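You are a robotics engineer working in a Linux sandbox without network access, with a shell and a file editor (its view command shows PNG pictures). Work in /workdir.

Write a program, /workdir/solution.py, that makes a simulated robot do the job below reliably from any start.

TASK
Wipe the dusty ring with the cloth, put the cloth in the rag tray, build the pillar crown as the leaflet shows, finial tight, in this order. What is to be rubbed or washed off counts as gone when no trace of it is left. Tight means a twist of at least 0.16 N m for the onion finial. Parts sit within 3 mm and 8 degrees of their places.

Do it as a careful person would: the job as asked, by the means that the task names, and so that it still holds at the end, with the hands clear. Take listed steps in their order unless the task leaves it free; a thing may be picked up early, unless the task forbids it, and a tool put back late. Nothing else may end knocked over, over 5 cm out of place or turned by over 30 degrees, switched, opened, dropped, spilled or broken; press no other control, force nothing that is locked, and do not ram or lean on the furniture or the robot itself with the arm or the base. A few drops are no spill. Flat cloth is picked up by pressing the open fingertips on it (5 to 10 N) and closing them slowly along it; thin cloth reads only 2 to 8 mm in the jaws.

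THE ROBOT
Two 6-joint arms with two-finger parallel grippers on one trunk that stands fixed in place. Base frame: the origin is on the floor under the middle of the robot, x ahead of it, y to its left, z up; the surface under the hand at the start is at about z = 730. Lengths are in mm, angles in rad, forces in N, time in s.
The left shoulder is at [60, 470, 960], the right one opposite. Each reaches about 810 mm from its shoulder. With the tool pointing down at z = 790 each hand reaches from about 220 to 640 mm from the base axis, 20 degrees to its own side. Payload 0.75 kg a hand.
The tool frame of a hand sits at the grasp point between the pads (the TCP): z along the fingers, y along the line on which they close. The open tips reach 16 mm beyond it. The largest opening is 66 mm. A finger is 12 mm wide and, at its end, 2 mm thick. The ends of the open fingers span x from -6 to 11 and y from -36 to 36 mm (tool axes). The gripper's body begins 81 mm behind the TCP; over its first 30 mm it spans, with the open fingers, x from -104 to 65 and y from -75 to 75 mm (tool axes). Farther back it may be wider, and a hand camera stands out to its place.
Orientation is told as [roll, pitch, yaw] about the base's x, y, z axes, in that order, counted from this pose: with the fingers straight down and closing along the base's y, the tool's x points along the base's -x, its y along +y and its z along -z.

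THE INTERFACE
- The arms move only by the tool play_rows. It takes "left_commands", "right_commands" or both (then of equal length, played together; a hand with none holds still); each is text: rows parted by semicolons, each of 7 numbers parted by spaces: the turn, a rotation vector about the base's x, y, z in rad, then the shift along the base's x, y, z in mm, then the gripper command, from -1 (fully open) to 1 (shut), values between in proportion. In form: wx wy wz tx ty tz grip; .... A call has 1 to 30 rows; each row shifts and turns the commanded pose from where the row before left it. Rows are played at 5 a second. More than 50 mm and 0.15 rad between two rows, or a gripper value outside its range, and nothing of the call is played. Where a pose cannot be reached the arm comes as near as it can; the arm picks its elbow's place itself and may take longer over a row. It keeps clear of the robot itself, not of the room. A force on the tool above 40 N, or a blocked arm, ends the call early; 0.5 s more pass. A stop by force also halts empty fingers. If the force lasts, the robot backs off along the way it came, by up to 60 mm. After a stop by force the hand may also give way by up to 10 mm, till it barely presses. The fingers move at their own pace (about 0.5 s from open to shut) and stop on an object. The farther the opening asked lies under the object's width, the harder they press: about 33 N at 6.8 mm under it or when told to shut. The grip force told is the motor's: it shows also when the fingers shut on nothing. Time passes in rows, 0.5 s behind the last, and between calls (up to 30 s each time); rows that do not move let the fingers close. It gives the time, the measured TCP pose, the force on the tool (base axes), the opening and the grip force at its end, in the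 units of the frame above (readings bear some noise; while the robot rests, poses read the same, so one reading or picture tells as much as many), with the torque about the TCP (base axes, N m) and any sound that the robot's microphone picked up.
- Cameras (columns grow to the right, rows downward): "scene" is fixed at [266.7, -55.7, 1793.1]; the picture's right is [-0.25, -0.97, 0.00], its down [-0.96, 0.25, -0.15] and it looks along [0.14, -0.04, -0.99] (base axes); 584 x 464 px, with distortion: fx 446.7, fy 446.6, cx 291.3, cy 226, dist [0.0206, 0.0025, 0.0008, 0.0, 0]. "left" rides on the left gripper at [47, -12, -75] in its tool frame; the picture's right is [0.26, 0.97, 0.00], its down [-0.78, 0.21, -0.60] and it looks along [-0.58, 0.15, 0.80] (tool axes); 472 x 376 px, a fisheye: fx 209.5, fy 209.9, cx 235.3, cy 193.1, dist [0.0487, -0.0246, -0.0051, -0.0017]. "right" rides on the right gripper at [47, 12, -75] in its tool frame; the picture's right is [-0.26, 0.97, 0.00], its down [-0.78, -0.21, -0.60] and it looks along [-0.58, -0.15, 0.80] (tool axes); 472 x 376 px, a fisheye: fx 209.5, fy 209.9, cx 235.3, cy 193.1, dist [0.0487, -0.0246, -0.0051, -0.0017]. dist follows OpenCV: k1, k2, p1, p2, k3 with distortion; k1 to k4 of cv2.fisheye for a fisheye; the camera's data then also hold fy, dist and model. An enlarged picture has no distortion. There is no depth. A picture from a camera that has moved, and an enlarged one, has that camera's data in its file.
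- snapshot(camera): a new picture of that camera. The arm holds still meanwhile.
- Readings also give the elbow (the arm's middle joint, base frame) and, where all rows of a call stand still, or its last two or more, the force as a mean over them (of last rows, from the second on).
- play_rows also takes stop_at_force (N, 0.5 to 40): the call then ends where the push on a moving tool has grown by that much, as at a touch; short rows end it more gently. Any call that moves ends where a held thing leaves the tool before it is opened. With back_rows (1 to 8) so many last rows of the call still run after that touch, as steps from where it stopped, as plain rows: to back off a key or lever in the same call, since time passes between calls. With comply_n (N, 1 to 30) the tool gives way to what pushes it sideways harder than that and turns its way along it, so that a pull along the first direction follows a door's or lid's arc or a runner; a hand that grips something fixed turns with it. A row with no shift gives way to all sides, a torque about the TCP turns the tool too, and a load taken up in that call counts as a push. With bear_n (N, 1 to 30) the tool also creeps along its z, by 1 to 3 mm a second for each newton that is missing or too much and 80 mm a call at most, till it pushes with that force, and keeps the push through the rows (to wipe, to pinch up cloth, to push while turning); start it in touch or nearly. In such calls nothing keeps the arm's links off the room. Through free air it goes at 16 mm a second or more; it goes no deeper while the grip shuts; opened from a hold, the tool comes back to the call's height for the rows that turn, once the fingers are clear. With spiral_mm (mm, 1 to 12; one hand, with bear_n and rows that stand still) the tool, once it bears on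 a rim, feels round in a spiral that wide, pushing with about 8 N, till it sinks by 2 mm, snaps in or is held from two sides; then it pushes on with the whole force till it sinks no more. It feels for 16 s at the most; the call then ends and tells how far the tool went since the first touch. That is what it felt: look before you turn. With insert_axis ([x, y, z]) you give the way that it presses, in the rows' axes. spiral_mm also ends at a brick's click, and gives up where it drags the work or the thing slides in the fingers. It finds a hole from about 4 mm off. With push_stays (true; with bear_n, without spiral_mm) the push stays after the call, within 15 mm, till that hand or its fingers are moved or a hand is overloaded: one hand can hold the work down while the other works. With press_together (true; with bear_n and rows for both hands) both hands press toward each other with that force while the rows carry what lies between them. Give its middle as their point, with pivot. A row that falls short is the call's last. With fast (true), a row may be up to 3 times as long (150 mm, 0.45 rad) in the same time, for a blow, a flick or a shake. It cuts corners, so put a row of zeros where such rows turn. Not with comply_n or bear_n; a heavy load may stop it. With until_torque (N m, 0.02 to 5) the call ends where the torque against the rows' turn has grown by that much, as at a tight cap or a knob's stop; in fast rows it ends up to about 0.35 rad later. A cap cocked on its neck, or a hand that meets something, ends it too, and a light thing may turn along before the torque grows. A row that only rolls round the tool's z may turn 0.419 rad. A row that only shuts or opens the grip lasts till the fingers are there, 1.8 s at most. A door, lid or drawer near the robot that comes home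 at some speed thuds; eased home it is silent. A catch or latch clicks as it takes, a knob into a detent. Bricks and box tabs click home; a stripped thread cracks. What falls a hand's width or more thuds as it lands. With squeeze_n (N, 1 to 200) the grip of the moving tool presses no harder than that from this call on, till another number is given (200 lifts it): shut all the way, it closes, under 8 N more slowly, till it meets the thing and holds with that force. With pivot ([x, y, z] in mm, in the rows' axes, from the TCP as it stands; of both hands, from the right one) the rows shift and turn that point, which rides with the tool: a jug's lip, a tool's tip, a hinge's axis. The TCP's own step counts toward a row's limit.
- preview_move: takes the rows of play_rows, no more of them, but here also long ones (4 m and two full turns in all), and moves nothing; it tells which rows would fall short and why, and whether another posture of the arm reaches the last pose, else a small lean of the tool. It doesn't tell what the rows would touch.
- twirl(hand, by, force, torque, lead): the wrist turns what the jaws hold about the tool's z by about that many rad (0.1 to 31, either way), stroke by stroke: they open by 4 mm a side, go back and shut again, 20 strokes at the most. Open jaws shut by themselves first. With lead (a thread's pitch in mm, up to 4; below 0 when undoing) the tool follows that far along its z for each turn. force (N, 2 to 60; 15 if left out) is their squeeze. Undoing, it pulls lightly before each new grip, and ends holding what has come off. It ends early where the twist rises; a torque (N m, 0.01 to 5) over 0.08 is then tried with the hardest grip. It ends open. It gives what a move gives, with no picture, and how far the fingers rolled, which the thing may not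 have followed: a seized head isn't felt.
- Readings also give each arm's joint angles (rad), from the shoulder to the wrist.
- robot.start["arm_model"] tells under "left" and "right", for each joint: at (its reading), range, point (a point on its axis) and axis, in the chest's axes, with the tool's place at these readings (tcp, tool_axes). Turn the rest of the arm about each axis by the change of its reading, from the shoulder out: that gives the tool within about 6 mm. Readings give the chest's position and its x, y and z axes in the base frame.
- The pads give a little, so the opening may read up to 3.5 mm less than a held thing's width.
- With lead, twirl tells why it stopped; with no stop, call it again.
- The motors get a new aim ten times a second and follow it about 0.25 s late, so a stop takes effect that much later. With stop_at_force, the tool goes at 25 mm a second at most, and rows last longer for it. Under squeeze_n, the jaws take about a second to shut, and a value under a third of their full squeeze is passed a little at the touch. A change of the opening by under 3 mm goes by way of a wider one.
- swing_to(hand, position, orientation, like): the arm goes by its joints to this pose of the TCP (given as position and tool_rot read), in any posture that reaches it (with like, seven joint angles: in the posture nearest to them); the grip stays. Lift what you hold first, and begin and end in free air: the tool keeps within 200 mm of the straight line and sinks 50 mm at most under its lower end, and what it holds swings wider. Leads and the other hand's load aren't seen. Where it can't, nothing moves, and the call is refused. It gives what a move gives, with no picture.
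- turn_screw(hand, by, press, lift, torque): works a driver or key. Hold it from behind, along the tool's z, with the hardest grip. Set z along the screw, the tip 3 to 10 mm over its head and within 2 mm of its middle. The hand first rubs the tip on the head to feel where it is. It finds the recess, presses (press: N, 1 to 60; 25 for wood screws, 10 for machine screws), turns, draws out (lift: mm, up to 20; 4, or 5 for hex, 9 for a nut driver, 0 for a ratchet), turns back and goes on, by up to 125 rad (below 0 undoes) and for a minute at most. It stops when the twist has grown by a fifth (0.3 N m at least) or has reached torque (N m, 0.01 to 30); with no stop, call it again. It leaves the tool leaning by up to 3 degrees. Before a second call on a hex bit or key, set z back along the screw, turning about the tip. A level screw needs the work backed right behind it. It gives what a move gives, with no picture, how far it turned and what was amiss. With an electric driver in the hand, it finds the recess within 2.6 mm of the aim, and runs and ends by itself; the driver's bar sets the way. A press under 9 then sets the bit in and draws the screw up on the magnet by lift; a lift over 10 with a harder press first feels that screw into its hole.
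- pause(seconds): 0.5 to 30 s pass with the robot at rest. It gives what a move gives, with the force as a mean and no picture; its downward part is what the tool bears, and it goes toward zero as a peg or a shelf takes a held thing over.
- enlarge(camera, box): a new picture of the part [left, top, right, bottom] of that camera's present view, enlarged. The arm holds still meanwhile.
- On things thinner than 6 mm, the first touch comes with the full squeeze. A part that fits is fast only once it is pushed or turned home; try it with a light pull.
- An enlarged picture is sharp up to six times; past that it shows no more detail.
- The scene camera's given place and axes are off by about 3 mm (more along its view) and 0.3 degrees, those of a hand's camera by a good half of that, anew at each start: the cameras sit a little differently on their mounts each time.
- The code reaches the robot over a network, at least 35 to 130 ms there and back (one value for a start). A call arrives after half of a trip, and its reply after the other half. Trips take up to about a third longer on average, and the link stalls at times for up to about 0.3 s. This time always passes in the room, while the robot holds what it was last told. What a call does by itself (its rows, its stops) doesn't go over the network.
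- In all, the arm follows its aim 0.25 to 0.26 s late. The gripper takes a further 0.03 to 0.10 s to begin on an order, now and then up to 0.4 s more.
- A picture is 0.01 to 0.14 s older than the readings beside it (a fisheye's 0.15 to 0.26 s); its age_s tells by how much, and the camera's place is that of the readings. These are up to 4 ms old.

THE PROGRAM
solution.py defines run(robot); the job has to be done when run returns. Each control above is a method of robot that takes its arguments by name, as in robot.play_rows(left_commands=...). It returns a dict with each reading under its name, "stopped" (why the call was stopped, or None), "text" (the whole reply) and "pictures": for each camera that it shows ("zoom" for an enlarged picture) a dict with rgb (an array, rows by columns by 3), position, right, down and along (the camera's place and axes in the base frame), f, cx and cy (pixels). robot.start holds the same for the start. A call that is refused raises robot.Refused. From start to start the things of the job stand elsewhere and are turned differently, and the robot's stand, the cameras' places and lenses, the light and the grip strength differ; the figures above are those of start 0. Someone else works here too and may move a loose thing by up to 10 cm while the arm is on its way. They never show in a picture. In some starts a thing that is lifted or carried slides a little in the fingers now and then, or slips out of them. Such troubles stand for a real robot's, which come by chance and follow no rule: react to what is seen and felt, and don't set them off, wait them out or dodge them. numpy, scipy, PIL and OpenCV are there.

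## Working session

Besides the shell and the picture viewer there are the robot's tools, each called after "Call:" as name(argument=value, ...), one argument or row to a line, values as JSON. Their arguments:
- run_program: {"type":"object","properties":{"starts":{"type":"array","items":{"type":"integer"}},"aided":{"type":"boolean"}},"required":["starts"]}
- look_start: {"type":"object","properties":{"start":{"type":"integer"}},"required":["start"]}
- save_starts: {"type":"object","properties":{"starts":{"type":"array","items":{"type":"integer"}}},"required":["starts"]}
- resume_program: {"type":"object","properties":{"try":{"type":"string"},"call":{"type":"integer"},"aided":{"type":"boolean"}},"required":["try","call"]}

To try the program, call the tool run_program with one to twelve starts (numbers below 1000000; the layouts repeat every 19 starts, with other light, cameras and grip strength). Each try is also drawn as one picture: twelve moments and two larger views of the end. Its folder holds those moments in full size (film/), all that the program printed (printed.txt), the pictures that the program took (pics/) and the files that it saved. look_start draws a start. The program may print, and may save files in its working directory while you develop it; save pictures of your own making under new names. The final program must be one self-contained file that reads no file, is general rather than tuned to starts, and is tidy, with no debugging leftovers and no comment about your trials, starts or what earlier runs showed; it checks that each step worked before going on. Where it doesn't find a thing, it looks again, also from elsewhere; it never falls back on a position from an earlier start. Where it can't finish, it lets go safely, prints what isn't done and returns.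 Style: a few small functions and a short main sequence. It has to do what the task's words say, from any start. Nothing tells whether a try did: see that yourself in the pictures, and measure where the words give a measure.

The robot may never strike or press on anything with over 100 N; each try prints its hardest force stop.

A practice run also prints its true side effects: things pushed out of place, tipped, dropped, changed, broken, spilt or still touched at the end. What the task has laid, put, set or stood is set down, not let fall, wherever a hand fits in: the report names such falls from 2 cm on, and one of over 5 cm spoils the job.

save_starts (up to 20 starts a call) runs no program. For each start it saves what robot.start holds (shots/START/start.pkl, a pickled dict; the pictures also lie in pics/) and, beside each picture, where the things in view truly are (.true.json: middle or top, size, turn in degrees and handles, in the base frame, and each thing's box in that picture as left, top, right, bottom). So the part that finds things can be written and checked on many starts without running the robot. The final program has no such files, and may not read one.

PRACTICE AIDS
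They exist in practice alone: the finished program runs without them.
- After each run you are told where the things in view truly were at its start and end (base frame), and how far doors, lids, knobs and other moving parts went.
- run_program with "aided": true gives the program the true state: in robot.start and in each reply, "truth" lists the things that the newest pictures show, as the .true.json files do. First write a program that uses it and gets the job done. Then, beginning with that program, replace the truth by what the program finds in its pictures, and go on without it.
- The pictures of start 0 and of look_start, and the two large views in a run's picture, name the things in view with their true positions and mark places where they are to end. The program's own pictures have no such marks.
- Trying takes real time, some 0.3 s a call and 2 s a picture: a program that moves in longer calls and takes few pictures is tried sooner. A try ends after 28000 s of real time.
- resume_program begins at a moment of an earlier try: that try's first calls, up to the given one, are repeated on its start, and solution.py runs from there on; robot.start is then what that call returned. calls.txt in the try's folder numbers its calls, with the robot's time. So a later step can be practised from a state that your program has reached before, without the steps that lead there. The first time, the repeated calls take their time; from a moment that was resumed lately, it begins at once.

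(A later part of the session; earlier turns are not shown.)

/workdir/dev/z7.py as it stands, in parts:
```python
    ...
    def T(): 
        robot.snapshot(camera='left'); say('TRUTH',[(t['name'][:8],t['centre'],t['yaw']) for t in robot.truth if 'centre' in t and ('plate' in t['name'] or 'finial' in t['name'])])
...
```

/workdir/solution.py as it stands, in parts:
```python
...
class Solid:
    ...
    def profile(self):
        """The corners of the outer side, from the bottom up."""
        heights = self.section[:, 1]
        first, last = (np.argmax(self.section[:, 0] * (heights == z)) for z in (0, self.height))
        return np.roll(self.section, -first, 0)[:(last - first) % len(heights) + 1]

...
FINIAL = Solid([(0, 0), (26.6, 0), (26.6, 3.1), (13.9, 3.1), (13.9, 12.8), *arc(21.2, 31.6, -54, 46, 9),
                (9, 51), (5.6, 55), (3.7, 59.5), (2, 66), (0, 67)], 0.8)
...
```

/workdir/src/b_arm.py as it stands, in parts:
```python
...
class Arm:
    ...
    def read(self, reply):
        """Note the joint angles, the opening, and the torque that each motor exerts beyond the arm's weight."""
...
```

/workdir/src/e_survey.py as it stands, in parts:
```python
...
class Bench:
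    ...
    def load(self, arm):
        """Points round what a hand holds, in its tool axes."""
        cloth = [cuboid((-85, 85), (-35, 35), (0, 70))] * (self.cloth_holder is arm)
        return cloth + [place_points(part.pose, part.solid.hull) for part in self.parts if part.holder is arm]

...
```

```bash
cd /workdir; cat src/h_build.py src/i_cloth.py src/j_main.py; cat dev/z8.py dev/z7.py
```

```text
# ---------------------------------------------------------------- building

BUILD_REACH, SCREW_REACH = 680, 525  # from the left shoulder to the pillar
WRIST_END = 2.85
TIGHT, ROLL_FRICTION = 0.16, 0.06  # N m


def plan_slide(bench, reach):
    """The best stance at the pillar, the shift that brings it within reach, and the ground that the plate sweeps."""
    plate, best = bench.plate, (np.inf, None, None, None)
    holds = [ideal_hold(Part('pillar', GLOBE, 74), tilt) for tilt in (58, 68)]
    shifts = grid(300, 12, EX, EY)
    distance = norm(level(plate.centre + shifts - bench.left.shoulder))
    for shift in shifts[(distance < reach - 5) & (distance > reach - 25)]:
        swept = [plate._replace(centre=plate.centre + shift * t, radius=8) for t in np.linspace(0.1, 1, 10)]
        rims = [polygon(box_corners(block, BOARD)[:4], 6)[0] for block in swept]
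        if gap_to(bench.board, rims[-1]).max() > 5 or gap_to(bench.tray, np.array(rims)).min() < 5:
            continue
        blockers = in_the_way(bench, swept)
        effort = norm(shift) / 60 + 5 * len(blockers)
        blocks = [block for block in obstacles(bench, pillar=False) if all(block.centre is not part.pose[0] for part in blockers)]
        for arm in bench.arms if effort < best[0] else ():
            stance = best_stance(bench, arm, upright(plate.centre), holds, WIDE_OPEN, blocks, shift, back=60)
            best = min(best, (effort + stance.cost, stance, shift, swept), key=cost_of)
    if best[1] is None:
        raise Trouble('no way to slide the plate within reach')
    return best[1:]


def in_the_way(bench, swept):
    return [part for part in bench.loose() if min(gap_to(block, part.block().centre) for block in swept) < part.block().radius]


def slide_plate(bench, reach):
    """If the pillar is too far from the left shoulder, take hold of it and slide its plate nearer."""
    while norm(level(bench.plate.centre - bench.left.shoulder)) > reach + 8:
        stance, shift, swept = plan_slide(bench, reach)
        blockers = in_the_way(bench, swept)
        if blockers:
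            relay(bench, blockers[0], BUILD_TILTS[0], swept)
            continue
        arm, back = stance.arm, -55 * unit(level(stance.rotation[:, 2]))
        take_turn(bench, arm)
        arm.opening = WIDE_OPEN
        travel(bench, arm, arm.solve(aim(stance, upright(bench.plate.centre))[0] + back + UP * 30, stance.rotation))
        p = aim(stance, upright(sight_stack(bench, arm, 16)[0]))[0]
        arm.move(p + back * 0.7, step=10)
        arm.move(p, step=8)
        arm.grip(0)
        if arm.width < 20:
            raise Trouble('the fingers did not close on the pillar')
        start = arm.pose()[0]
        arm.shift(shift, 8)
        bench.move_plate(bench.plate.centre + arm.pose()[0] - start)
        arm.grip(WIDE_OPEN)
        arm.shift(back + UP * 20)
        sight_stack(bench, arm, 16)


def sight_stack(bench, arm, reach, view=None):
    """Note where the pillar stands; returns the pose of its foot."""
    foot = sight(view or past_hand(bench, arm), 'pillar', bench.stack(), upright(bench.plate.centre), reach, 0.003)
    bench.move_plate(foot[0])
    return foot


def line_up(bench, part, seat, aside):
    """Hold a part over the pillar, or aside from it, and look at both; returns the stance and the pillar's foot."""
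    arm, hover = part.holder, STUD_TOP + 16
    stance = best_stance(bench, arm, upright(bench.plate.centre, BOARD + seat), [part.pose], opening_for(part),
                         obstacles(bench, pillar=False), UP * (hover - seat))
    if stance.hold is None:
        raise Trouble('the pillar is out of reach')
    take_turn(bench, arm)
    p, R = aim(stance, upright(bench.plate.centre, BOARD + hover))
    travel(bench, arm, arm.solve(p - R[:, 0] * aside, R))
    view = arm.look()
    check_hold(part, view)
    view.hide(place_points(compose(arm.pose(), part.pose), part.solid.hull))
    foot = sharpen(bench.robot, view, bench.stack(part is not bench.finial), [sight_stack(bench, arm, 14, view)],
                   [2, 2, 2, 0.006, 0.006, 0.006], focus=cuboid((-25, 25), (-25, 25), (PILLAR_TOP - 25, STUD_TOP)))
    return stance._replace(hold=part.pose), foot


def along(pose, height):
    return compose(pose, (UP * height, np.eye(3)))


def height_over(part, foot):
    return compose(part.holder.pose(), part.pose)[0][2] - foot[0][2]


def feel_down(part, stance, foot, entry, depth):
    """Lower a held part to where its hole begins and on by depth, feeling round for the way if it meets a rim."""
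    arm = part.holder
    for height in (18, 11, 4):
        arm.move(*aim(stance, along(foot, entry + height)), step=4)
    arm.press(5)
    if height_over(part, foot) > entry - depth:
        arm.press(6, spiral_mm=4)
        arm.press(11)
    if height_over(part, foot) > entry - depth:
        raise Trouble('the %s does not go on' % part.name)


def thread(bench, ring):
    """Lower the held ring over the pillar to its seat."""
    arm, seat = ring.holder, bench.stack_height()
    stance, foot = line_up(bench, ring, seat, 0)
    feel_down(ring, stance, foot, PILLAR_TOP - ring.solid.bore, 9)
    if height_over(ring, foot) > seat + 12:
        arm.shift(UP * (seat + 8 - height_over(ring, foot)), 8)
    arm.press(7)
    say('seat', height_over(ring, foot) - seat)
    if height_over(ring, foot) > seat + 8:
        raise Trouble('the %s sticks on the pillar' % ring.name)
    ring.fitted = True
    let_go(ring, None, ring.solid.height + 20)


def fit(bench, ring):
    """Put the next ring on the pillar; the bright one goes on wide side up."""
    if ring.solid is NARROW_RING:
        flip(bench, ring)
    fetch(bench, ring, BUILD_TILTS)
    thread(bench, ring)


def roll_to(arm, goal, **options):
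    """Turn the wrist's last joint alone; tells whether it met with resistance."""
    arm.play(arm.rows([arm.q] * 3, slack=True))
    rows = arm.rows(np.linspace(arm.q, np.r_[arm.q[:5], goal], int(abs(goal - arm.q[5]) / 0.145) + 2)[1:])
    return any(arm.play(rows[first:first + 30], **options) or -arm.effort[5] > 0.2 for first in range(0, len(rows), 30))


def start_finial(bench, finial):
    """Set the finial on the stud and turn it until the thread has caught."""
    arm = bench.left
    slide_plate(bench, SCREW_REACH)
    fetch(bench, finial, [0])
    stance, foot = line_up(bench, finial, PILLAR_TOP, 48)
    feel_down(finial, stance, foot, STUD_TOP, 1.5)
    say('height', height_over(finial, foot))
    roll_to(arm, -WRIST_END, bear_n=3, until_torque=0.1)
    say('height', height_over(finial, foot))
    finial.fitted, finial.holder = True, None


def sight_finial(bench):
    """Where the finial's base is on the stud."""
    view = past_hand(bench, bench.left)
    base = sight(view, 'finial', FINIAL, upright(bench.plate.centre, BOARD + PILLAR_TOP + 4), 8, 0.003)[0]
    bench.move_plate(base)
    return base


def regrip(bench, squeeze):
    """Let go of the finial, wind the wrist back, and take hold again squarely on its axis."""
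    arm = bench.left
    arm.grip(WIDE_OPEN)
    arm.swing(np.r_[arm.q[:5], WRIST_END])
    R = arm.pose()[1]
    arm.move(sight_finial(bench) + UP * (bench.finial.pinch + 2), align(R[:, 2], -UP) @ R, step=3)
    arm.grip(0, squeeze_n=squeeze)
    if not bench.finial.fills(arm.width):
        raise Trouble('the fingers did not close on the finial')


def cinch(bench):
    """Bear on the finial, so that the plate stays put, and turn it in small steps; returns the twist reached."""
    arm, twists = bench.left, []
    regrip(bench, 200)
    arm.press(10)
    while len(twists) < 4 or len(twists) < 24 and 0.4 * TIGHT < np.mean(twists[-3:]) < 1.9 * TIGHT:
        arm.play(np.outer([1, 0, 0], [0, 0, -0.04, 0, 0, 0]), bear_n=10)
        twists.append(-arm.effort[5] - ROLL_FRICTION)
        say('cinch', '%.3f %.3f' % (arm.q[5], -arm.effort[5]), arm.pose()[0])
    return np.mean(twists[-4:])


def tighten(bench, finial):
    """Screw the finial home, stroke by stroke."""
    arm = bench.left
    for _ in range(12):
        regrip(bench, 10)
        met = roll_to(arm, -WRIST_END, until_torque=0.08)
        say('rolled', met, '%.3f %.3f' % (arm.q[5], -arm.effort[5]), arm.pose()[0], arm.width)
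        if met and cinch(bench) > 1.15 * TIGHT:
            arm.grip(WIDE_OPEN)
            return arm.shift(UP * 60)
    raise Trouble('the finial does not get tight')

# ---------------------------------------------------------------- the cloth

def check_cloth(arm):
    if not 0.8 < arm.width < 15:
        raise Trouble('the cloth is not in the fingers')


def pick_cloth(bench):
    """Press the open fingertips on the cloth, close them along it and lift it."""
    arm, place = bench.right, bench.cloth.centre
    R = tool(np.degrees(np.arctan2(*(place - arm.shoulder)[1::-1])), 0)
    arm.opening = WIDE_OPEN
    travel(bench, arm, arm.solve(level(place, TABLE + 90), R))
    arm.move(level(place, TABLE + 30), step=12)
    arm.rest(8, bear_n=6)
    arm.play([np.zeros(6)] * 8, np.linspace(WIDE_OPEN, 0, 8), bear_n=6)
    arm.shift(UP * 160, 25)
    check_cloth(arm)
    bench.cloth, bench.cloth_taken, bench.cloth_holder = None, True, arm


def sheen(ring):
    """How strongly the held ring's side mirrors its surroundings; dust blurs that."""
    arm = ring.holder
    view = arm.look()
    check_hold(ring, view)
    pose = compose(arm.pose(), ring.pose)
    view = view.enlarge(arm.robot, place_points(pose, ring.solid.hull))
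    eye = place_points(invert(pose), view.eye)
    arcs = [[heading(np.degrees(np.arctan2(eye[1], eye[0])) + a) * r + UP * z for a in range(-54, 55, 3)]
            for r, z in ((30, 4), (30, 8), (25.8, 15), (21.3, 21))]
    shades = np.log(sample(view.smooth, view.project(place_points(pose, np.array(arcs)))).mean(-1) + 10)
    return np.abs(np.diff(shades, 2)).mean()


def wipe(bench, ring):
    """Rub the cloth round and round the ring, which the left hand holds, until it is past changing."""
    left, right = bench.arms
    pose = present(bench, ring)
    offset = pose[0] - compose(left.pose(), ring.pose)[0]
    if not bench.cloth_holder:
        right.move(*facing(bench, pose, 100))
        pick_cloth(bench)
    travel(bench, right, right.solve(*facing(bench, pose, 100)))
    shines = [sheen(ring)]
    for batch in range(3):
        p, R = compose(left.pose(), ring.pose)
        right.move(*facing(bench, (p + offset, R), -7))
        circles = [30 * min(1, k / 3, (30 - k) / 2) * R @ heading(36 * k) for k in range(31)]
        right.play(np.c_[np.zeros((30, 3)), np.diff(circles, axis=0)])
        right.move(*facing(bench, pose, 100), step=25)
        check_cloth(right)
        left.rest(1)
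        shines.append(sheen(ring))
    say('shines', np.round(np.array(shines) * 100))
    bench.wiped = True


def stow_cloth(bench):
    """Lay the cloth along the diagonal of the tray."""
    arm, tray = bench.right, bench.tray
    pose = level(tray.centre, BOARD + 22), turn(UP * tray.yaw)
    holds = [(UP * 16, tool(0, tilt).T) for tilt in (0, 12, 24)]
    blocks = [block for block in obstacles(bench) if block is not tray]
    stance = best_stance(bench, arm, pose, holds, WIDE_OPEN, blocks, UP * 80, range(45, 360, 90))
    if stance.hold is None:
        raise Trouble('the tray is out of reach')
    take_turn(bench, arm)
    travel(bench, arm, arm.solve(*aim(stance, above(pose, 90))))
    check_cloth(arm)
    arm.move(*aim(stance, pose), step=12)
    arm.grip(WIDE_OPEN)
    arm.shift(UP * 110, 20)
    bench.cloth_holder, bench.stowed = None, True


# ---------------------------------------------------------------- the job

def get_clear(bench):
    """Note what has slipped out of the fingers, and take both hands up out of the way."""
    left, right = bench.arms
    for part in bench.parts:
        if part.holder and not part.fills(part.holder.width):
            part.holder = part.pose = None
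    for arm in (right, left):
        if not bench.load(arm):
            arm.grip(WIDE_OPEN)
        if norm(left.pose()[0] - right.pose()[0]) < 120:
            arm.shift(-arm.pose()[1][:, 2] * 70)
        if arm.pose()[0][2] < 940:
            arm.move(*arm.pose(raised(arm, arm.q, 940)), step=12)
        travel(bench, arm, overview(arm))


def recover(bench):
    get_clear(bench)
    survey(bench)


def persist(bench, step, *things):
    """Try a step until it works, taking stock anew after each failure."""
    for attempt in range(5):
        try:
            if attempt:
                recover(bench)
            return step(bench, *things)
        except (Trouble, bench.robot.Refused) as trouble:
            reason = trouble
    raise Trouble(reason)


def main(robot):
    b=begin(robot)
    persist(b,slide_plate,BUILD_REACH)
    persist(b,wipe,b.rings[0]); persist(b,stow_cloth)
    for part in b.rings: persist(b,fit,part)
    persist(b,start_finial,b.finial); tighten(b,b.finial)
    travel(b,b.left,PARK)
def run(robot): dev(robot,main)
def main(robot):
    b=begin(robot); a=b.left
    def T(): 
        robot.snapshot(camera='left'); say('TRUTH',[(t['name'][:8],t['centre'],t['yaw']) for t in robot.truth if 'centre' in t and ('plate' in t['name'] or 'finial' in t['name'])])
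    global cinch
    c=cinch
    def cinch(a):
        T(); r=c(a); T(); return r
    persist(b,start_finial,b.finial); T(); tighten(b,b.finial)
    T(); a.shift(-UP*45); regrip(b,200); a.grip(WIDE_OPEN); a.swing(a.q-np.eye(6)[5]*1.5); a.grip(0); a.press(10); T()
    for k in range(26):
        a.play(np.outer([1,0,0],[0,0,0.04,0,0,0]),bear_n=10); say('undo','%.3f %.3f'%(a.q[5],a.effort[5]))
    T()
    for X in (.1,.16,.22,.3):
        a.play(a.rows([a.q],slack=True)*1+[np.zeros(6)]*2); e=a.effort[5]
        s=a.play(np.outer([1]*29,[0,0,-0.03,0,0,0]),bear_n=10,until_torque=X); say('until',X,'from %.3f'%-e,s,'%.3f %.3f'%(a.q[5],-a.effort[5]))
        for k in range(4):
            a.play(np.outer([1,0,0],[0,0,-0.01,0,0,0]),bear_n=10); say('redo','%.3f %.3f'%(a.q[5],-a.effort[5]))
        T()
    a.grip(WIDE_OPEN); a.shift(UP*60)
    travel(b,b.left,PARK)
def run(robot): dev(robot,main)
```

```bash
cd /workdir; cat dev/harness.py dev/mock.py dev/sub.py dev/mk.sh dev/load.py dev/ov.py dev/sheet.py; ls runs | tail -12; ls runs/038_start4 | head -30
```

```text
# ---- dev harness
import pickle,time,os,traceback
np.set_printoptions(precision=1,suppress=True,linewidth=200)
class Rec:
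    def __init__(s,r): s.r=r; s.Refused=r.Refused; s.start=r.start; s.log=[]; s.t=0; s.truth=[]
    def __getattr__(s,n):
        def f(**k):
            o=getattr(s.r,n)(**k)
            s.log.append((n,k,o)); s.t=o.get('t',s.t)
            if o.get('truth') and n=='snapshot': s.truth=o['truth']
            if o.get('stopped'): say('STOP',o['stopped'])
            for l in o.get('text','').split('\n'):
                if l and n=='play_rows' and not l.startswith(('left','right','chest','t:','stopped')): say('TEXT',l)
            if n in('twirl',): say(k,[l for l in o['text'].split('\n') if not l.startswith(('right_','chest'))])
            return o
        return f
RB=[None]; DEPTH=[0]; T0=time.time()
def say(*a):
    open('log.txt','a').write('%4d %5.0f '%(len(RB[0].log),RB[0].t)+'  '*DEPTH[0]+' '.join(str(x) for x in a)+'\n')
def _overlay(view,solid,pose,tag):
    im=cv2.resize(view.rgb[...,::-1].astype(np.uint8),None,fx=2,fy=2,interpolation=cv2.INTER_CUBIC)
    for u in view.project(posed_outline(solid,pose,view.eye)[0]):
        if view.shows(u): cv2.circle(im,(int(round(u[0]*2+.5)),int(round(u[1]*2+.5))),1,(255,0,255),-1)
    cv2.imwrite('ov_%03d_%s.jpg'%(len(RB[0].log),tag),im)
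_locate=locate
def locate(view,solid,guesses,*a,**k):
    r=_locate(view,solid,guesses,*a,**k)
    if view.fisheye or k.get('tries',3)!=2:
        tag='r%dh%d'%(solid.radius,solid.height)
        ax=r.pose[1][:,2]
        say('fit',tag,'q%.2f'%r.quality,r.pose[0],'moved',r.pose[0]-guesses[0][0],'lean',np.degrees(ax[:2]),_true(solid,r.pose)); _overlay(view,solid,r.pose,tag)
    return r
SOLIDS='WIDE_RING NARROW_RING FLIPPED_RING BAND GLOBE FINIAL'.split()
def _enc(v):
    if isinstance(v,Arm): return ('@arm',v.side)
    if isinstance(v,Block): return ('@block',tuple(v))
    if isinstance(v,Solid): return ('@solid',[n for n in SOLIDS if globals()[n] is v][0])
    return v
def checkpoint(b):
    st={'bench':{k:_enc(v) for k,v in vars(b).items() if k not in('robot','left','right','arms','rings','finial','parts')},
        'parts':[{k:_enc(v) for k,v in vars(p).items()} for p in b.parts],
        'arms':[{k:({x:y for x,y in v.items() if x!='rgb'} if k=='lens' else v) for k,v in vars(a).items() if k!='robot'} for a in b.arms],'n':len(RB[0].log)}
    pickle.dump(st,open('state_%03d.pkl'%len(RB[0].log),'wb'))
def restore(robot,st):
    init=Arm.__init__
    def fake(self,robot,side): vars(self).update(st['arms'][side=='right']); self.robot=robot
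    Arm.__init__=fake; b=Bench(robot); Arm.__init__=init
    def dec(v):
        if type(v) is tuple and len(v)==2 and isinstance(v[0],str) and v[0][0]=='@':
            return {'@arm':lambda x:getattr(b,x),'@block':lambda x:Block(*x),'@solid':lambda x:globals()[x]}[v[0]](v[1])
        return v
    vars(b).update({k:dec(v) for k,v in st['bench'].items()})
    for p,d in zip(b.parts,st['parts']): vars(p).update({k:dec(v) for k,v in d.items()})
    return b
def _wrap(name):
    g=globals()[name]
    def f(*a,**k):
        if isinstance(a[0],Bench): checkpoint(a[0])
        say(name,*[getattr(x,'name',None) or getattr(x,'side',None) or ('cost %.1f %s tilt %.0f az %.0f'%(x.cost,x.arm.side,angle(x.rotation[:,2],-UP),np.degrees(np.arctan2(-x.rotation[1,0],-x.rotation[0,0]))) if isinstance(x,Stance) else x if isinstance(x,(np.ndarray,int,float)) else '') for x in a[1:]]); DEPTH[0]+=1
        try: return g(*a,**k)
        except Trouble as e: say('TROUBLE',e); raise
        finally: DEPTH[0]-=1
    globals()[name]=f
for _n in 'survey calibrate pick set_down relay thread slide_plate wipe pick_cloth stow_cloth flip start_finial tighten recover present fit'.split():
    if _n in globals(): _wrap(_n)
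def _wm(name):
    g=getattr(Arm,name)
    def f(self,p,*a,**k):
        n=len(RB[0].log); g(self,p,*a,**k); say(name,self.side[0],p,'err',self.pose()[0]-p,'calls',len(RB[0].log)-n,'E',self.effort,'w',self.width)
    setattr(Arm,name,f)
_wm('move')
def _true(solid,pose):
    c=pose[0]+pose[1][:,2]*(74.5 if solid.height==149 else solid.height/2)
    T=[t for t in RB[0].truth if 'centre' in t and 'size' in t and (solid.height==149)==('plate' in t['name']) and abs(t['size'][2]-solid.height)<3]
    if not T: return ''
    t=min(T,key=lambda t:norm(c-t['centre'])); return 'vs true %s tilt %s'%(c-t['centre'],t.get('tilt'))
def sharpen(robot,view,solid,guesses,spread,frame=np.eye(3),focus=None):
    pose=guesses[0]; view=view.enlarge(robot,place_points(pose,solid.hull if focus is None else focus))
    r=max((refine(view,solid,g,spread,frame,(10,7,5,3,3)) for g in guesses),key=lambda f:f.score); tag='Zr%dh%d'%(solid.radius,solid.height)
    say(' zoom q%.2f'%r.quality,r.pose[0],'moved',r.pose[0]-pose[0],'lean',np.degrees(r.pose[1][:2,2]),_true(solid,r.pose)); _overlay(view,solid,r.pose,tag)
    return r.pose
_press=Arm.press
def _pr(self,*a,**k):
    p=self.pose()[0]; r=_press(self,*a,**k); say('press',a[0],k,'went',self.pose()[0]-p,'E',self.effort,'w',self.width,[l for l in RB[0].log[-1][2]['text'].split('\n') if not l.startswith(('left','right','chest','t:','stopped'))]); return r
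Arm.press=_pr
def dev(robot,main):
    RB[0]=robot=Rec(robot)
    try: main(robot)
    except Trouble as e: print('TROUBLE',e)
    except Exception as e: say(traceback.format_exc()); print('CRASH',repr(e))
    finally: pickle.dump((robot.start,robot.log),open('rec.pkl','wb')); say('end; real %.0f s'%(time.time()-T0))
def begin(robot):
    if 'STATE' in globals():
        import base64; st=pickle.loads(base64.b64decode(STATE)); robot.log+=[('old',{},{})]*globals().get('AT',st['n']); b=restore(robot,st)
        if 'left_position' in robot.start:
            for a in b.arms: a.read(robot.start)
        return b
    b=Bench(robot); find_board(b,View(robot.start['pictures']['scene'])); b.right.swing(PARK)
    for a in b.arms: calibrate(b,a)
    survey(b); return b
# offline mock: python3 dev/mock.py layouts...   (runs solution.py's run() with ideal motion and stubbed vision)
import sys,os,pickle,json,time,shutil
sys.argv,ARGS=sys.argv[:1],sys.argv[1:]
exec(open('/workdir/dev/truebench.py').read().split("if __name__")[0])
_tb=true_bench
TB={int(s):_tb(int(s)) for s in ARGS}
src=open('/workdir/solution.py').read().replace('# ---- dev harness','exec(STUBS)\n# ---- dev harness')
STUBS='''
COMPLIANCE=COMPLIANCE*0
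def shoulder_load(q): return 0
def locate(view,solid,guesses,*a,**k): return Sighting(50,.5,guesses[0])
def refine(view,solid,pose,*a,**k): return Sighting(50,.5,pose)
def calibrate(b,a): a.swing(PARK)
def find_board(b,v): M.b=b; b.board=Block(*M.T.board)
def survey(b):
    for a in b.arms: a.opening=0; a.swing(overview(a))
    if b.plate is None:
        b.tray,b.plate,b.cloth=[Block(*x) for x in (M.T.tray,M.T.plate,M.T.cloth)]
        for p,t in zip(b.parts,M.T.parts): p.pose=t.pose
_V=View.__init__; _C={}
def _vi(self,picture,pose=None,camera='scene'):
    if not _C: _V(self,picture,pose,camera); _C.update(vars(self))
    vars(self).update(_C); self.covers=[]; self.camera=camera; self.clear=self.clear.copy()
    if pose: self.eye,self.axes=pose
View.__init__=_vi
'''
class Mock:
    Refused=RuntimeError
    def __init__(s,n):
        s.start=Fake(n).start; s.T=TB[n]; s.t=0; s.b=None; s.A={a.side:a for a in s.T.arms}; s.w={'left':66.,'right':66.}
        s.cmd={k:a.forward(a.q) for k,a in s.A.items()}; s.q={k:a.q for k,a in s.A.items()}; s.low=[]; s.holding={}
    def reply(s):
        o={'t':s.t,'stopped':None,'text':'','pictures':{}}
        for k,a in s.A.items(): o.update({k+'_joint angles':np.insert(s.q[k],2,0),k+'_position':a.forward(s.q[k])[0],k+'_width':s.w[k],k+'_wrist_force':[0,0,0],k+'_ft_torque':[0,0,.35],k+'_finger_force':30})
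        return o
    def snapshot(s,camera): return {'pictures':{camera:s.start['pictures'][camera]}}
    def enlarge(s,camera,box): assert box[2]>box[0] and box[3]>box[1]; return {'pictures':{'zoom':s.start['pictures']['scene']}}
    def twirl(s,hand,**k): s.t+=20; s.w[hand]=50; return dict(s.reply(),text='the twist rose',stopped='twist')
    def pause(s,seconds): s.t+=seconds; return s.reply()
    def play_rows(s,**k):
        side='left' if 'left_commands' in k else 'right'; a=s.A[side]; arm=getattr(s.b,side); b=s.b
        rows=np.array([r.split() for r in k[side+'_commands'].split(';')],float); assert 1<=len(rows)<=30; s.t+=len(rows)*.2+.6
        for r in rows:
            assert norm(r[3:6])<=50 and (norm(r[:3])<=.15) and -1<=r[6]<=1,r
            s.cmd[side]=s.cmd[side][0]+r[3:6],turn(r[:3])@s.cmd[side][1]
            q=a.solve(*s.cmd[side]); assert q is not None,('unreachable',s.cmd[side][0])
            if q[4]<.25 or abs(q[3])>3 or abs(q[5])>3: s.low.append((len(G['RB'][0].log),'wrist',round(q[4],2)))
            if b.plate:
                pts=arm.body(q,np.vstack(G['fingers'](s.w[side])+G['PALM']+b.load(arm)))
                room=G['clearance']([x for x in G['obstacles'](b,pillar=False)[:4]],pts)
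                other=b.arms[side=='left']; op=other.body(other.q,np.vstack(G['PALM'])); gap=norm(arm.body(q,np.vstack(G['PALM']))[::3,None]-op[::2]).min()
                if room<0 or gap<24: s.low.append((len(G['RB'][0].log),round(room),round(gap)))
        held=[p for p in b.parts if p.holder is arm]
        if k.get('bear_n') and held:
            foot=compose(a.forward(q),held[0].pose)[0]
            floor=BOARD+(b.stack_height() if norm(level(foot-b.plate.centre))<9 else 0)
            s.cmd[side]=s.cmd[side][0]-UP*min(foot[2]-floor,80 if k.get('spiral_mm') else 3.2*len(rows)),s.cmd[side][1]; q=a.solve(*s.cmd[side])
        s.q[side]=q; w=(1-r[6])*33; p=a.forward(s.q[side])[0]
        if w>=s.w[side] or w>30: s.holding[side]=0
        if w<5 and not s.holding.get(side):
            near=[(norm(p-(compose(x.holder.pose(),x.pose) if x.holder else x.pose)[0]-UP*x.pinch*.5),2*np.interp(x.pinch,*x.solid.profile().T[::-1])-1.5) for x in b.parts if x.pose]
            if b.plate: near+=[(norm(p-level(b.plate.centre,820))+5,24.5)]
            if b.cloth: near+=[(norm(p-level(b.cloth.centre,760)),2.5)]
            d,ww=min(near+[(45,0)]); s.holding[side]=ww
        s.w[side]=max(w,s.holding.get(side,0))
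        if k.get('until_torque'):
            s.n=getattr(s,'n',0)+1
            if s.n>6: return dict(s.reply(),stopped='torque')
        return s.reply()
for n in TB:
    d='/tmp/mock%d'%n; shutil.rmtree(d,ignore_errors=True); os.makedirs(d); os.chdir('/workdir'); M=Mock(n); os.chdir(d)
    G={'STUBS':STUBS,'M':M}; t0=time.time(); exec(compile(src,'/workdir/solution.py','exec'),G); G['_overlay']=lambda *a:0
    G['run'](M); L=open('log.txt').read()
    print(n,'t %.0f calls %d cpu %.0f'%(M.t,len(G['RB'][0].log),time.time()-t0),'relays',L.count('relay'),'low',{k:(r,g) for k,r,g in M.low})
    if 'Traceback' in L: print(L[L.index('Traceback'):][-500:])
import os
def _p(f): return next(p for p in (f if f[0]=='/' else '/workdir/'+f,'/workdir/src/'+f,'/workdir/dev/'+f) if os.path.exists(p))
def sub(f,a,b,c=1):
    f=_p(f); s=open(f).read(); assert a in s,(f,a); open(f,'w').write(s.replace(a,b,c))
def cut(f,a,b,new=''):
    f=_p(f); s=open(f).read(); i=s.index(a); j=s.index(b,i) if b else len(s); open(f,'w').write(s[:i]+new+s[j:])
#!/bin/bash
cat /workdir/src/[a-y]_*.py "$@" > /workdir/solution.py
import glob,pickle,json,sys,os
os.chdir('/workdir')
for f in sorted(glob.glob('src/[a-y]_*.py')): exec(compile(open(f).read(),f,'exec'))
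np.set_printoptions(precision=2, suppress=True, linewidth=170)
class Fake:
    def __init__(s,n): s.start=pickle.load(open(f'shots/{n}/start.pkl','rb'))
def truth_at(s):
    t={}
    for c in ['scene','left','right']:
        for th in json.load(open(f'shots/{s%19}/pics/000_{c}.true.json'))['things']:
            if 'centre' in th: t[(th['name'],tuple(th['centre']))]=th
    return list(t.values())
def draw(v,P,s=2,col=(255,0,255),im=None,pose=None):
    if im is None: im=cv2.resize(v.rgb[...,::-1].astype(np.uint8),None,fx=s,fy=s,interpolation=cv2.INTER_CUBIC)
    for u in v.project(np.reshape(P,(-1,3)),pose):
        if np.abs(u).max()<3000: cv2.circle(im,(int(round((u[0]+.5)*s-.5)),int(round((u[1]+.5)*s-.5))),1 if s>1.5 else 0,col,-1)
    return im
def sheet(ims,cols,out='/tmp/a.png',sc=1):
    H=max(i.shape[0] for i in ims);W=max(i.shape[1] for i in ims); S=np.zeros((-(-len(ims)//cols)*H,cols*W,3),np.uint8)
    for k,i in enumerate(ims): S[k//cols*H:k//cols*H+i.shape[0],k%cols*W:k%cols*W+i.shape[1]]=i
    cv2.imwrite(out,cv2.resize(S,None,fx=sc,fy=sc,interpolation=cv2.INTER_AREA))
class Replay:
    def __init__(s,d):
        s.start,s.log=pickle.load(open(d+'/rec.pkl','rb'))
    def snapshot(s,camera): return s.log[0][2]
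    def enlarge(s,camera,box): return min((l for l in s.log if l[0]=='enlarge'),key=lambda l:np.abs(np.subtract(l[1]['box'],box)).sum())[2]
class Replay2:
    """replays a full call log; enlarge returns the nearest recorded box of that camera"""
    def __init__(s,d):
        s.start,s.log=pickle.load(open(d+'/rec.pkl','rb')); s.seq=[l for l in s.log if l[0]!='enlarge']
    def enlarge(s,camera,box): return min((l for l in s.log if l[0]=='enlarge' and l[1]['camera']==camera),key=lambda l:np.abs(np.subtract(l[1]['box'],box)).sum())[2]
    def __getattr__(s,n):
        def f(**k):
            if not s.seq: raise Trouble('log ended')
            l=s.seq.pop(0); assert l[0]==n,(l[0],n); return l[2]
        return f
import sys,cv2,glob,numpy as np
# usage: ov.py dir cols scale x0 y0 x1 y1 patterns...
d=sys.argv[1]; cols=int(sys.argv[2]); sc=float(sys.argv[3]); x0,y0,x1,y1=map(int,sys.argv[4:8]); ims=[]
for p in sys.argv[8:]:
    for f in sorted(glob.glob(f'{d}/ov_{p}*')):
        im=cv2.imread(f)[y0:y1,x0:x1].copy(); cv2.putText(im,f.split('ov_')[1][:-4],(4,18),0,0.6,(0,255,255),2); ims.append(im)
H=max(i.shape[0] for i in ims);W=max(i.shape[1] for i in ims); S=np.zeros((-(-len(ims)//cols)*H,cols*W,3),np.uint8)
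for k,i in enumerate(ims): S[k//cols*H:k//cols*H+i.shape[0],k%cols*W:k%cols*W+i.shape[1]]=i
cv2.imwrite('/tmp/a.png',cv2.resize(S,None,fx=sc,fy=sc,interpolation=cv2.INTER_AREA))
import sys, cv2, numpy as np
# usage: sheet.py out cols scale files...
out,cols,sc=sys.argv[1],int(sys.argv[2]),float(sys.argv[3])
ims=[]
for f in sys.argv[4:]:
    im=cv2.imread(f)
    im=cv2.resize(im,None,fx=sc,fy=sc,interpolation=cv2.INTER_AREA if sc<1 else cv2.INTER_CUBIC)
    cv2.putText(im,f.split('/')[-1][:-4],(3,14),0,0.5,(0,255,255),1)
    ims.append(im)
H=max(i.shape[0] for i in ims);W=max(i.shape[1] for i in ims)
rows=(len(ims)+cols-1)//cols
S=np.zeros((rows*H,cols*W,3),np.uint8)
for k,i in enumerate(ims): S[k//cols*H:k//cols*H+i.shape[0],k%cols*W:k%cols*W+i.shape[1]]=i
cv2.imwrite(out,S)
035_start14
035_start4
035_start5
036_start14
036_start4
036_start5
037_start14
037_start4
037_start5
038_start14
038_start4
038_start5
calls.txt
film
film.png
log.txt
ov_042_r18h16.jpg
ov_044_r18h16.jpg
ov_045_Zr18h16.jpg
ov_049_r18h16.jpg
ov_050_Zr18h16.jpg
ov_053_r18h16.jpg
ov_054_Zr18h16.jpg
ov_060_r12h149.jpg
ov_067_r12h149.jpg
ov_070_r26h67.jpg
ov_072_r26h67.jpg
ov_073_Zr26h67.jpg
ov_077_r26h67.jpg
pics
printed.txt
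rec.pkl
solution.py
state_001.pkl
state_014.pkl
state_027.pkl
state_039.pkl
state_050.pkl
state_067.pkl
state_077.pkl
state_081.pkl
state_094.pkl
```

```bash
cd /workdir; cat runs/038_start4/log.txt | cut -c1-220 | sed -n 1,200p | tail -62; sed -n 70,80p runs/038_start4/calls.txt | cut -c1-200
```

```text
   1     6 calibrate left
  14    39 calibrate right
  27    72 survey
  39    81 start_finial finial
  39    81   slide_plate 525
  39    81     relay first band 45 
  39    81       pick first band cost 1.9 left tilt 20 az -180
  42   112         fit r18h16 q0.53 [409.7 131.3 742.8] moved [-0.6 -3.4  0.4] lean [ 0.2 -0.1] vs true [ 9.7 -4.7  0.8] tilt 0
  43   114         move l [409.9 131.3 789.4] err [ 0.7  1.1 -0. ] calls 1 E [ 0.5  2.6  1.9  0.1 -0.4 -0. ] w 54.9
  44   114         fit r18h16 q0.52 [409.9 131.3 743.1] moved [ 0.3 -0.   0.4] lean [0.5 0. ] vs true [10.  -4.7  1.1] tilt 0
  45   114          zoom q0.54 [409.8 130.8 742.9] moved [-0.1 -0.5 -0.2] lean [0.3 0.1] vs true [ 9.9 -5.2  0.9] tilt 0
  46   116         move l [410.1 130.9 763.5] err [ 0.4 -1.   2.1] calls 1 E [ 0.3  2.7  0.7  0.1 -0.4  0. ] w 54.9
  48   119         move l [410.5 129.8 795.4] err [ 0.7 -1.   0.3] calls 1 E [-0.2 -4.6 -2.2  0.   0.1 -0. ] w 34.8
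  49   119         fit r18h16 q0.49 [410.3 127.8 773.9] moved [-0.2 -0.7  0.8] lean [1.  0.4] vs true [10.4 -5.1  1.9] tilt 0
  50   119          zoom q0.54 [410.2 127.5 773.8] moved [-0.  -0.3 -0.1] lean [0.3 0.6] vs true [10.3 -5.4  1.8] tilt 0
  50   119       set_down first band [568.1 226.3   0. ]
  53   129         fit r18h16 q0.40 [566.7 227.6 762.7] moved [ 0.6 -0.5 -2.6] lean [ 1.3 -2.2] vs true [ 9.8 -2.7 -0.3] tilt 4
  54   129          zoom q0.50 [566.3 228.2 763.4] moved [-0.4  0.5  0.6] lean [ 1.5 -3. ] vs true [ 9.5 -2.3  0.4] tilt 4
  55   132         move l [566.2 227.3 770.8] err [ 0.6 -0.2 -1.1] calls 1 E [ 0.   2.5  2.1 -0.  -0.5 -0. ] w 34.7
  56   134         press 3 {} went [ 1.4 -0.7 -4.2] E [ 0.1  4.2  2.2  0.1 -0.4  0.1] w 34.7 []
  58   138         move l [567.4 227.  803.4] err [0.4 0.3 0.5] calls 1 E [-0.1 -4.7 -2.8 -0.1  0.4 -0. ] w 54.8
  60   146     fit r12h149 q0.45 [513.3  76.3 742. ] moved [ 0.3 -2.7 -0. ] lean [ 0. -0.] vs true [10.3 -3.7  0.5] tilt 0
  61   148     move l [470.9  60.9 824.3] err [ 0.   1.5 -0.5] calls 1 E [-0.5  2.8 -1.5 -0.1 -0.4 -0. ] w 65.9
  62   150     move l [507.1  74.  824.3] err [-1.3 -0.5  0.4] calls 1 E [-0.4  2.6 -1.8 -0.2 -0.4 -0.1] w 65.9
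  64   155     move l [434.3 121.4 825.2] err [ 0.8 -3.2  0.3] calls 1 E [ 0.8 -5.1  2.  -0.  -0.5  0.1] w 24.6
  66   159     move l [382.6  98.2 848. ] err [ 0.9  1.8 -1.5] calls 1 E [ 0.5 -4.2  1.1  0.1  0.5  0. ] w 65.9
  67   159     fit r12h149 q0.41 [442.1 121.2 742.4] moved [-0.1  0.2  0.4] lean [ 0.1 -0.1] vs true [10.1 -4.9  0.9] tilt 0
  67   159   relay finial 0
  67   159     pick finial cost 1.0 right tilt 35 az 70
  70   175       fit r26h67 q0.35 [ 573.8 -116.5  743.5] moved [-0.3 -1.9  1.3] lean [-0.2 -0.5] vs true [10.7 -3.8  2. ] tilt 0
  71   176       move r [ 572.7 -119.6  861.7] err [1.3 0.7 0.2] calls 1 E [ 0.4  2.6  2.   0.1 -0.4  0. ] w 66.1
  72   176       fit r26h67 q0.36 [ 573.6 -116.8  743.8] moved [-0.2 -0.2  0.3] lean [-0.3 -0.4] vs true [10.5 -4.   2.3] tilt 0
  73   176        zoom q0.47 [ 573.5 -116.7  744.1] moved [-0.1  0.1  0.3] lean [-0.3  0. ] vs true [10.3 -3.7  2.6] tilt 0
  74   180       move r [ 572.3 -119.4  785.3] err [-0.3  0.3 -0.7] calls 1 E [ 0.5  2.3  1.2 -0.  -0.4 -0. ] w 66.1
  76   183       move r [ 571.7 -119.   814.2] err [1.  1.5 3.9] calls 1 E [ 0.1 -3.9 -0.8  0.1 -0.2  0.1] w 0.1
  77   183       fit r26h67 q-0.24 [ 571.9 -122.5  773.7] moved [-2.2 -7.7 -3.9] lean [3.8 9.9] vs true [ 41.1 -51.7  31.6] tilt 0
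  77   183       fit r26h67 q-0.16 [584.1 -88.5 810.7] moved [ 9.9 26.3 33.1] lean [-16.9 -47.4] vs true [ 41.2 -51.2  51.8] tilt 0
  77   183       TROUBLE the finial has shifted in the fingers
  77   183     TROUBLE the finial has shifted in the fingers
  77   183   TROUBLE the finial has shifted in the fingers
  77   183 recover
  78   189   move r [ 572.7 -117.5  940. ] err [0.  0.2 0.1] calls 1 E [-0.4 -4.3 -2.6 -0.1  0.4 -0. ] w 0.1
  81   200   survey
  94   203 start_finial finial
  94   203   slide_plate 525
  94   203   TROUBLE the pillar is out of reach
  94   203 recover
  97   220   survey
 110   223 start_finial finial
 110   223   slide_plate 525
 110   223   TROUBLE the pillar is out of reach
 110   223 recover
 113   242   survey
 125   245 start_finial finial
 125   245   slide_plate 525
 125   245   TROUBLE the pillar is out of reach
 125   245 recover
 128   262   survey
 141   264 start_finial finial
 141   264   slide_plate 525
 141   264   TROUBLE the pillar is out of reach
 141   264 end; real 305 s
70 174.7 s snapshot
71 176.4 s play_rows
72 176.5 s snapshot
73 176.7 s enlarge
74 180.2 s play_rows
75 181.6 s play_rows
76 183.4 s play_rows
77 183.4 s snapshot
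78 189.3 s play_rows
79 193.7 s play_rows
80 194.7 s play_rows
```

```bash
cd /workdir; python3 dev/ov.py runs/038_start4 2 0.7 0 0 2000 2000 070 072 073 077; python3 - <<'E'
import pickle
s,l=pickle.load(open('runs/038_start4/rec.pkl','rb'))
for i in range(68,84):
    n,k,o=l[i]; print(i+1,n,o.get('right_width'),o.get('right_finger_force'),o.get('right_position'),o.get('stopped'),[ (t['name'],t.get('centre'),t.get('tilt')) for t in o.get('truth',[]) if 'finial' in t['name']])
E
```

```text
69 play_rows 66.1 0.1 [554.5, -110.1, 860.0] None [('onion finial', [563.0, -113.0, 775.0], 0)]
70 snapshot None None None None [('onion finial', [563.0, -113.0, 775.0], 0)]
71 play_rows 66.1 0.1 [556.9, -107.9, 853.6] None [('onion finial', [563.0, -113.0, 775.0], 0)]
72 snapshot None None None None [('onion finial', [563.0, -113.0, 775.0], 0)]
73 enlarge None None None None [('onion finial', [563.0, -113.0, 775.0], 0)]
74 play_rows 66.1 0.1 [553.2, -107.8, 776.8] None [('onion finial', [533.0, -65.0, 775.0], 0)]
75 play_rows 0.1 21.4 [553.0, -107.8, 776.4] None [('onion finial', [533.0, -65.0, 775.0], 0)]
76 play_rows 0.1 21.1 [554.7, -106.3, 810.3] None [('onion finial', [533.0, -65.0, 775.0], 0)]
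77 snapshot None None None None [('onion finial', [533.0, -65.0, 775.0], 0)]
78 play_rows 0.1 21.2 [557.9, -106.5, 932.1] None [('onion finial', [533.0, -65.0, 775.0], 0)]
79 play_rows 0.1 20.8 [372.4, -161.4, 1076.4] None [('onion finial', [533.0, -65.0, 775.0], 0)]
80 play_rows 0.1 21.5 [372.4, -161.3, 1076.8] None [('onion finial', [533.0, -65.0, 775.0], 0)]
81 play_rows 0.1 20.9 [371.9, -161.0, 1078.5] None [('onion finial', [533.0, -65.0, 775.0], 0)]
82 play_rows 0.1 21.8 [371.8, -161.0, 1078.9] None [('onion finial', [533.0, -65.0, 775.0], 0)]
83 play_rows 0.1 21.3 [371.1, -161.3, 1079.1] None [('onion finial', [533.0, -65.0, 775.0], 0)]
84 snapshot None None None None [('onion finial', [533.0, -65.0, 775.0], 0)]
```

View /tmp/a.png

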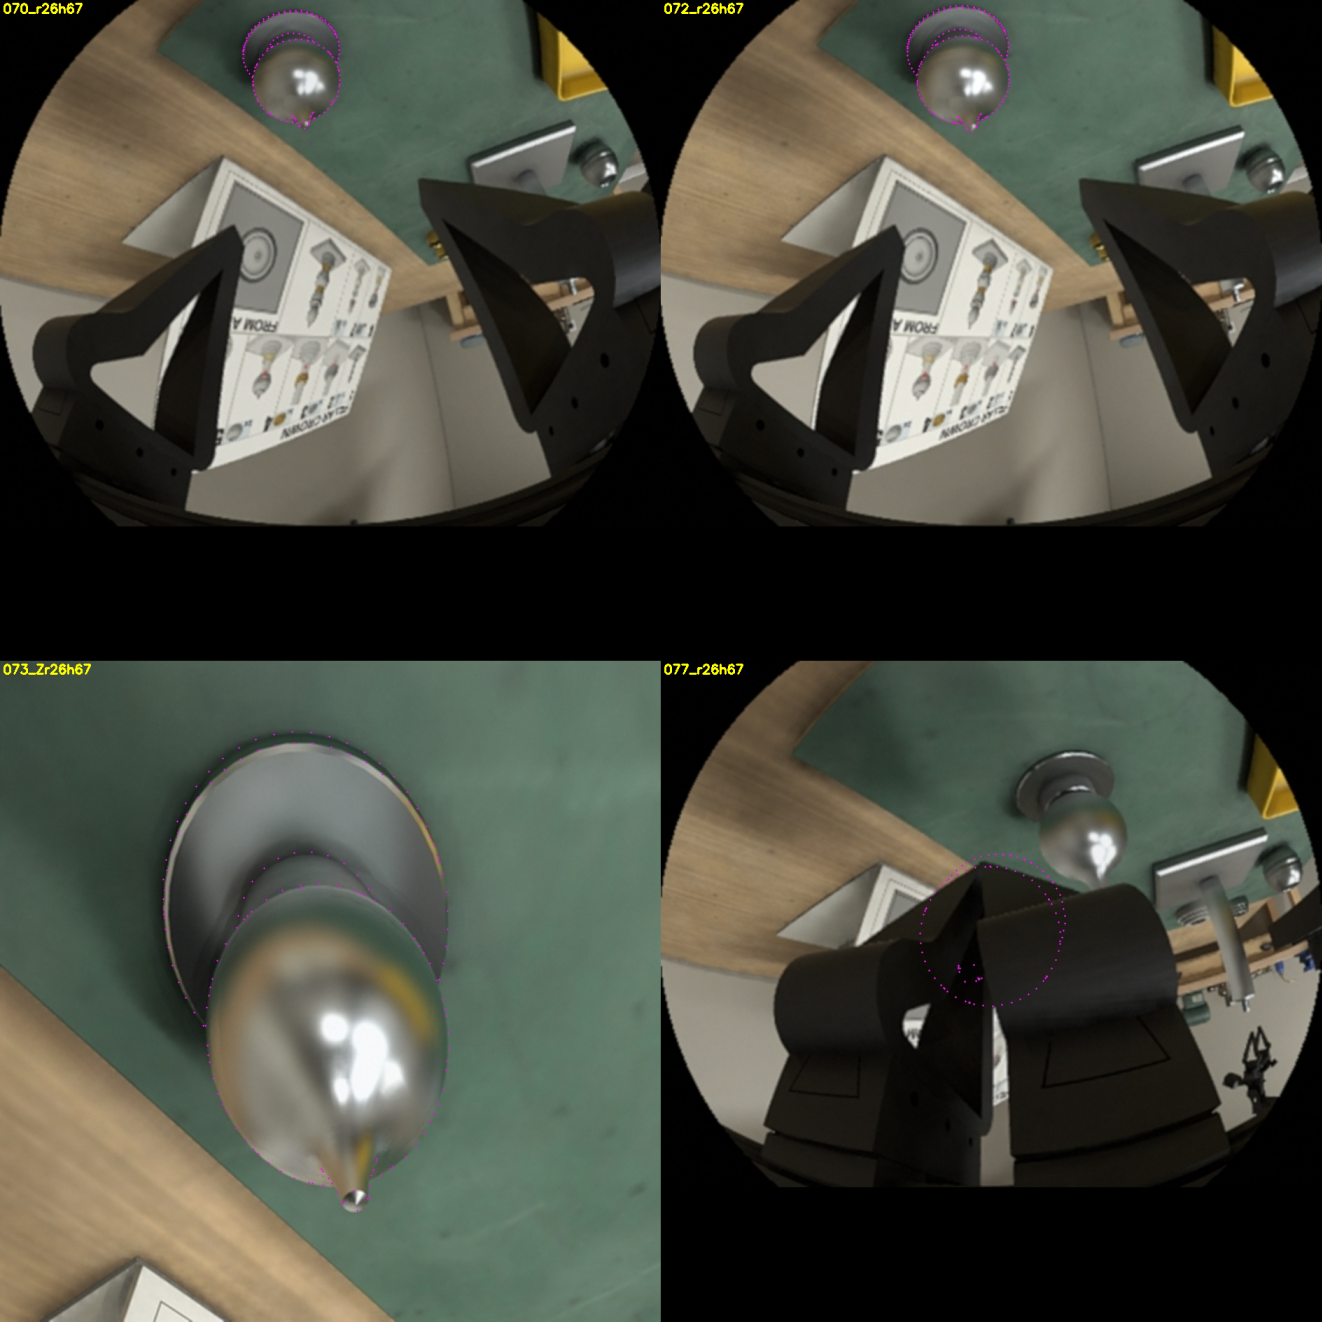

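```bash
cd /workdir; cat > /tmp/t1.py <<'E'
exec(open('/workdir/dev/load.py').read())
print(FINIAL.profile()[-3:], 2*np.interp(31,*FINIAL.profile().T[::-1]))
E
python3 /tmp/t1.py; python3 dev/sheet.py /tmp/a.png 4 0.62 $(for s in 300 301 303 304 305 307 308 309 310 311 312 313; do echo shots/$s/pics/000_scene.png; done); ls runs/028_start14/film runs/030_start*/film | head -40
```

```text
[[ 2. 66.]
 [ 0. 67.]
 [ 0.  0.]] 0.0
runs/028_start14/film:
00_0s.png
01_24s.png
02_42s.png
03_63s.png
04_85s.png
05_95s.png
06_118s.png
07_138s.png
08_168s.png
09_209s.png
10_233s.png
11_266s.png

runs/030_start14/film:
00_108s.png
01_117s.png
02_117s.png
03_125s.png
04_133s.png
05_143s.png
06_143s.png
07_154s.png
08_166s.png
09_177s.png
10_177s.png
11_179s.png
```

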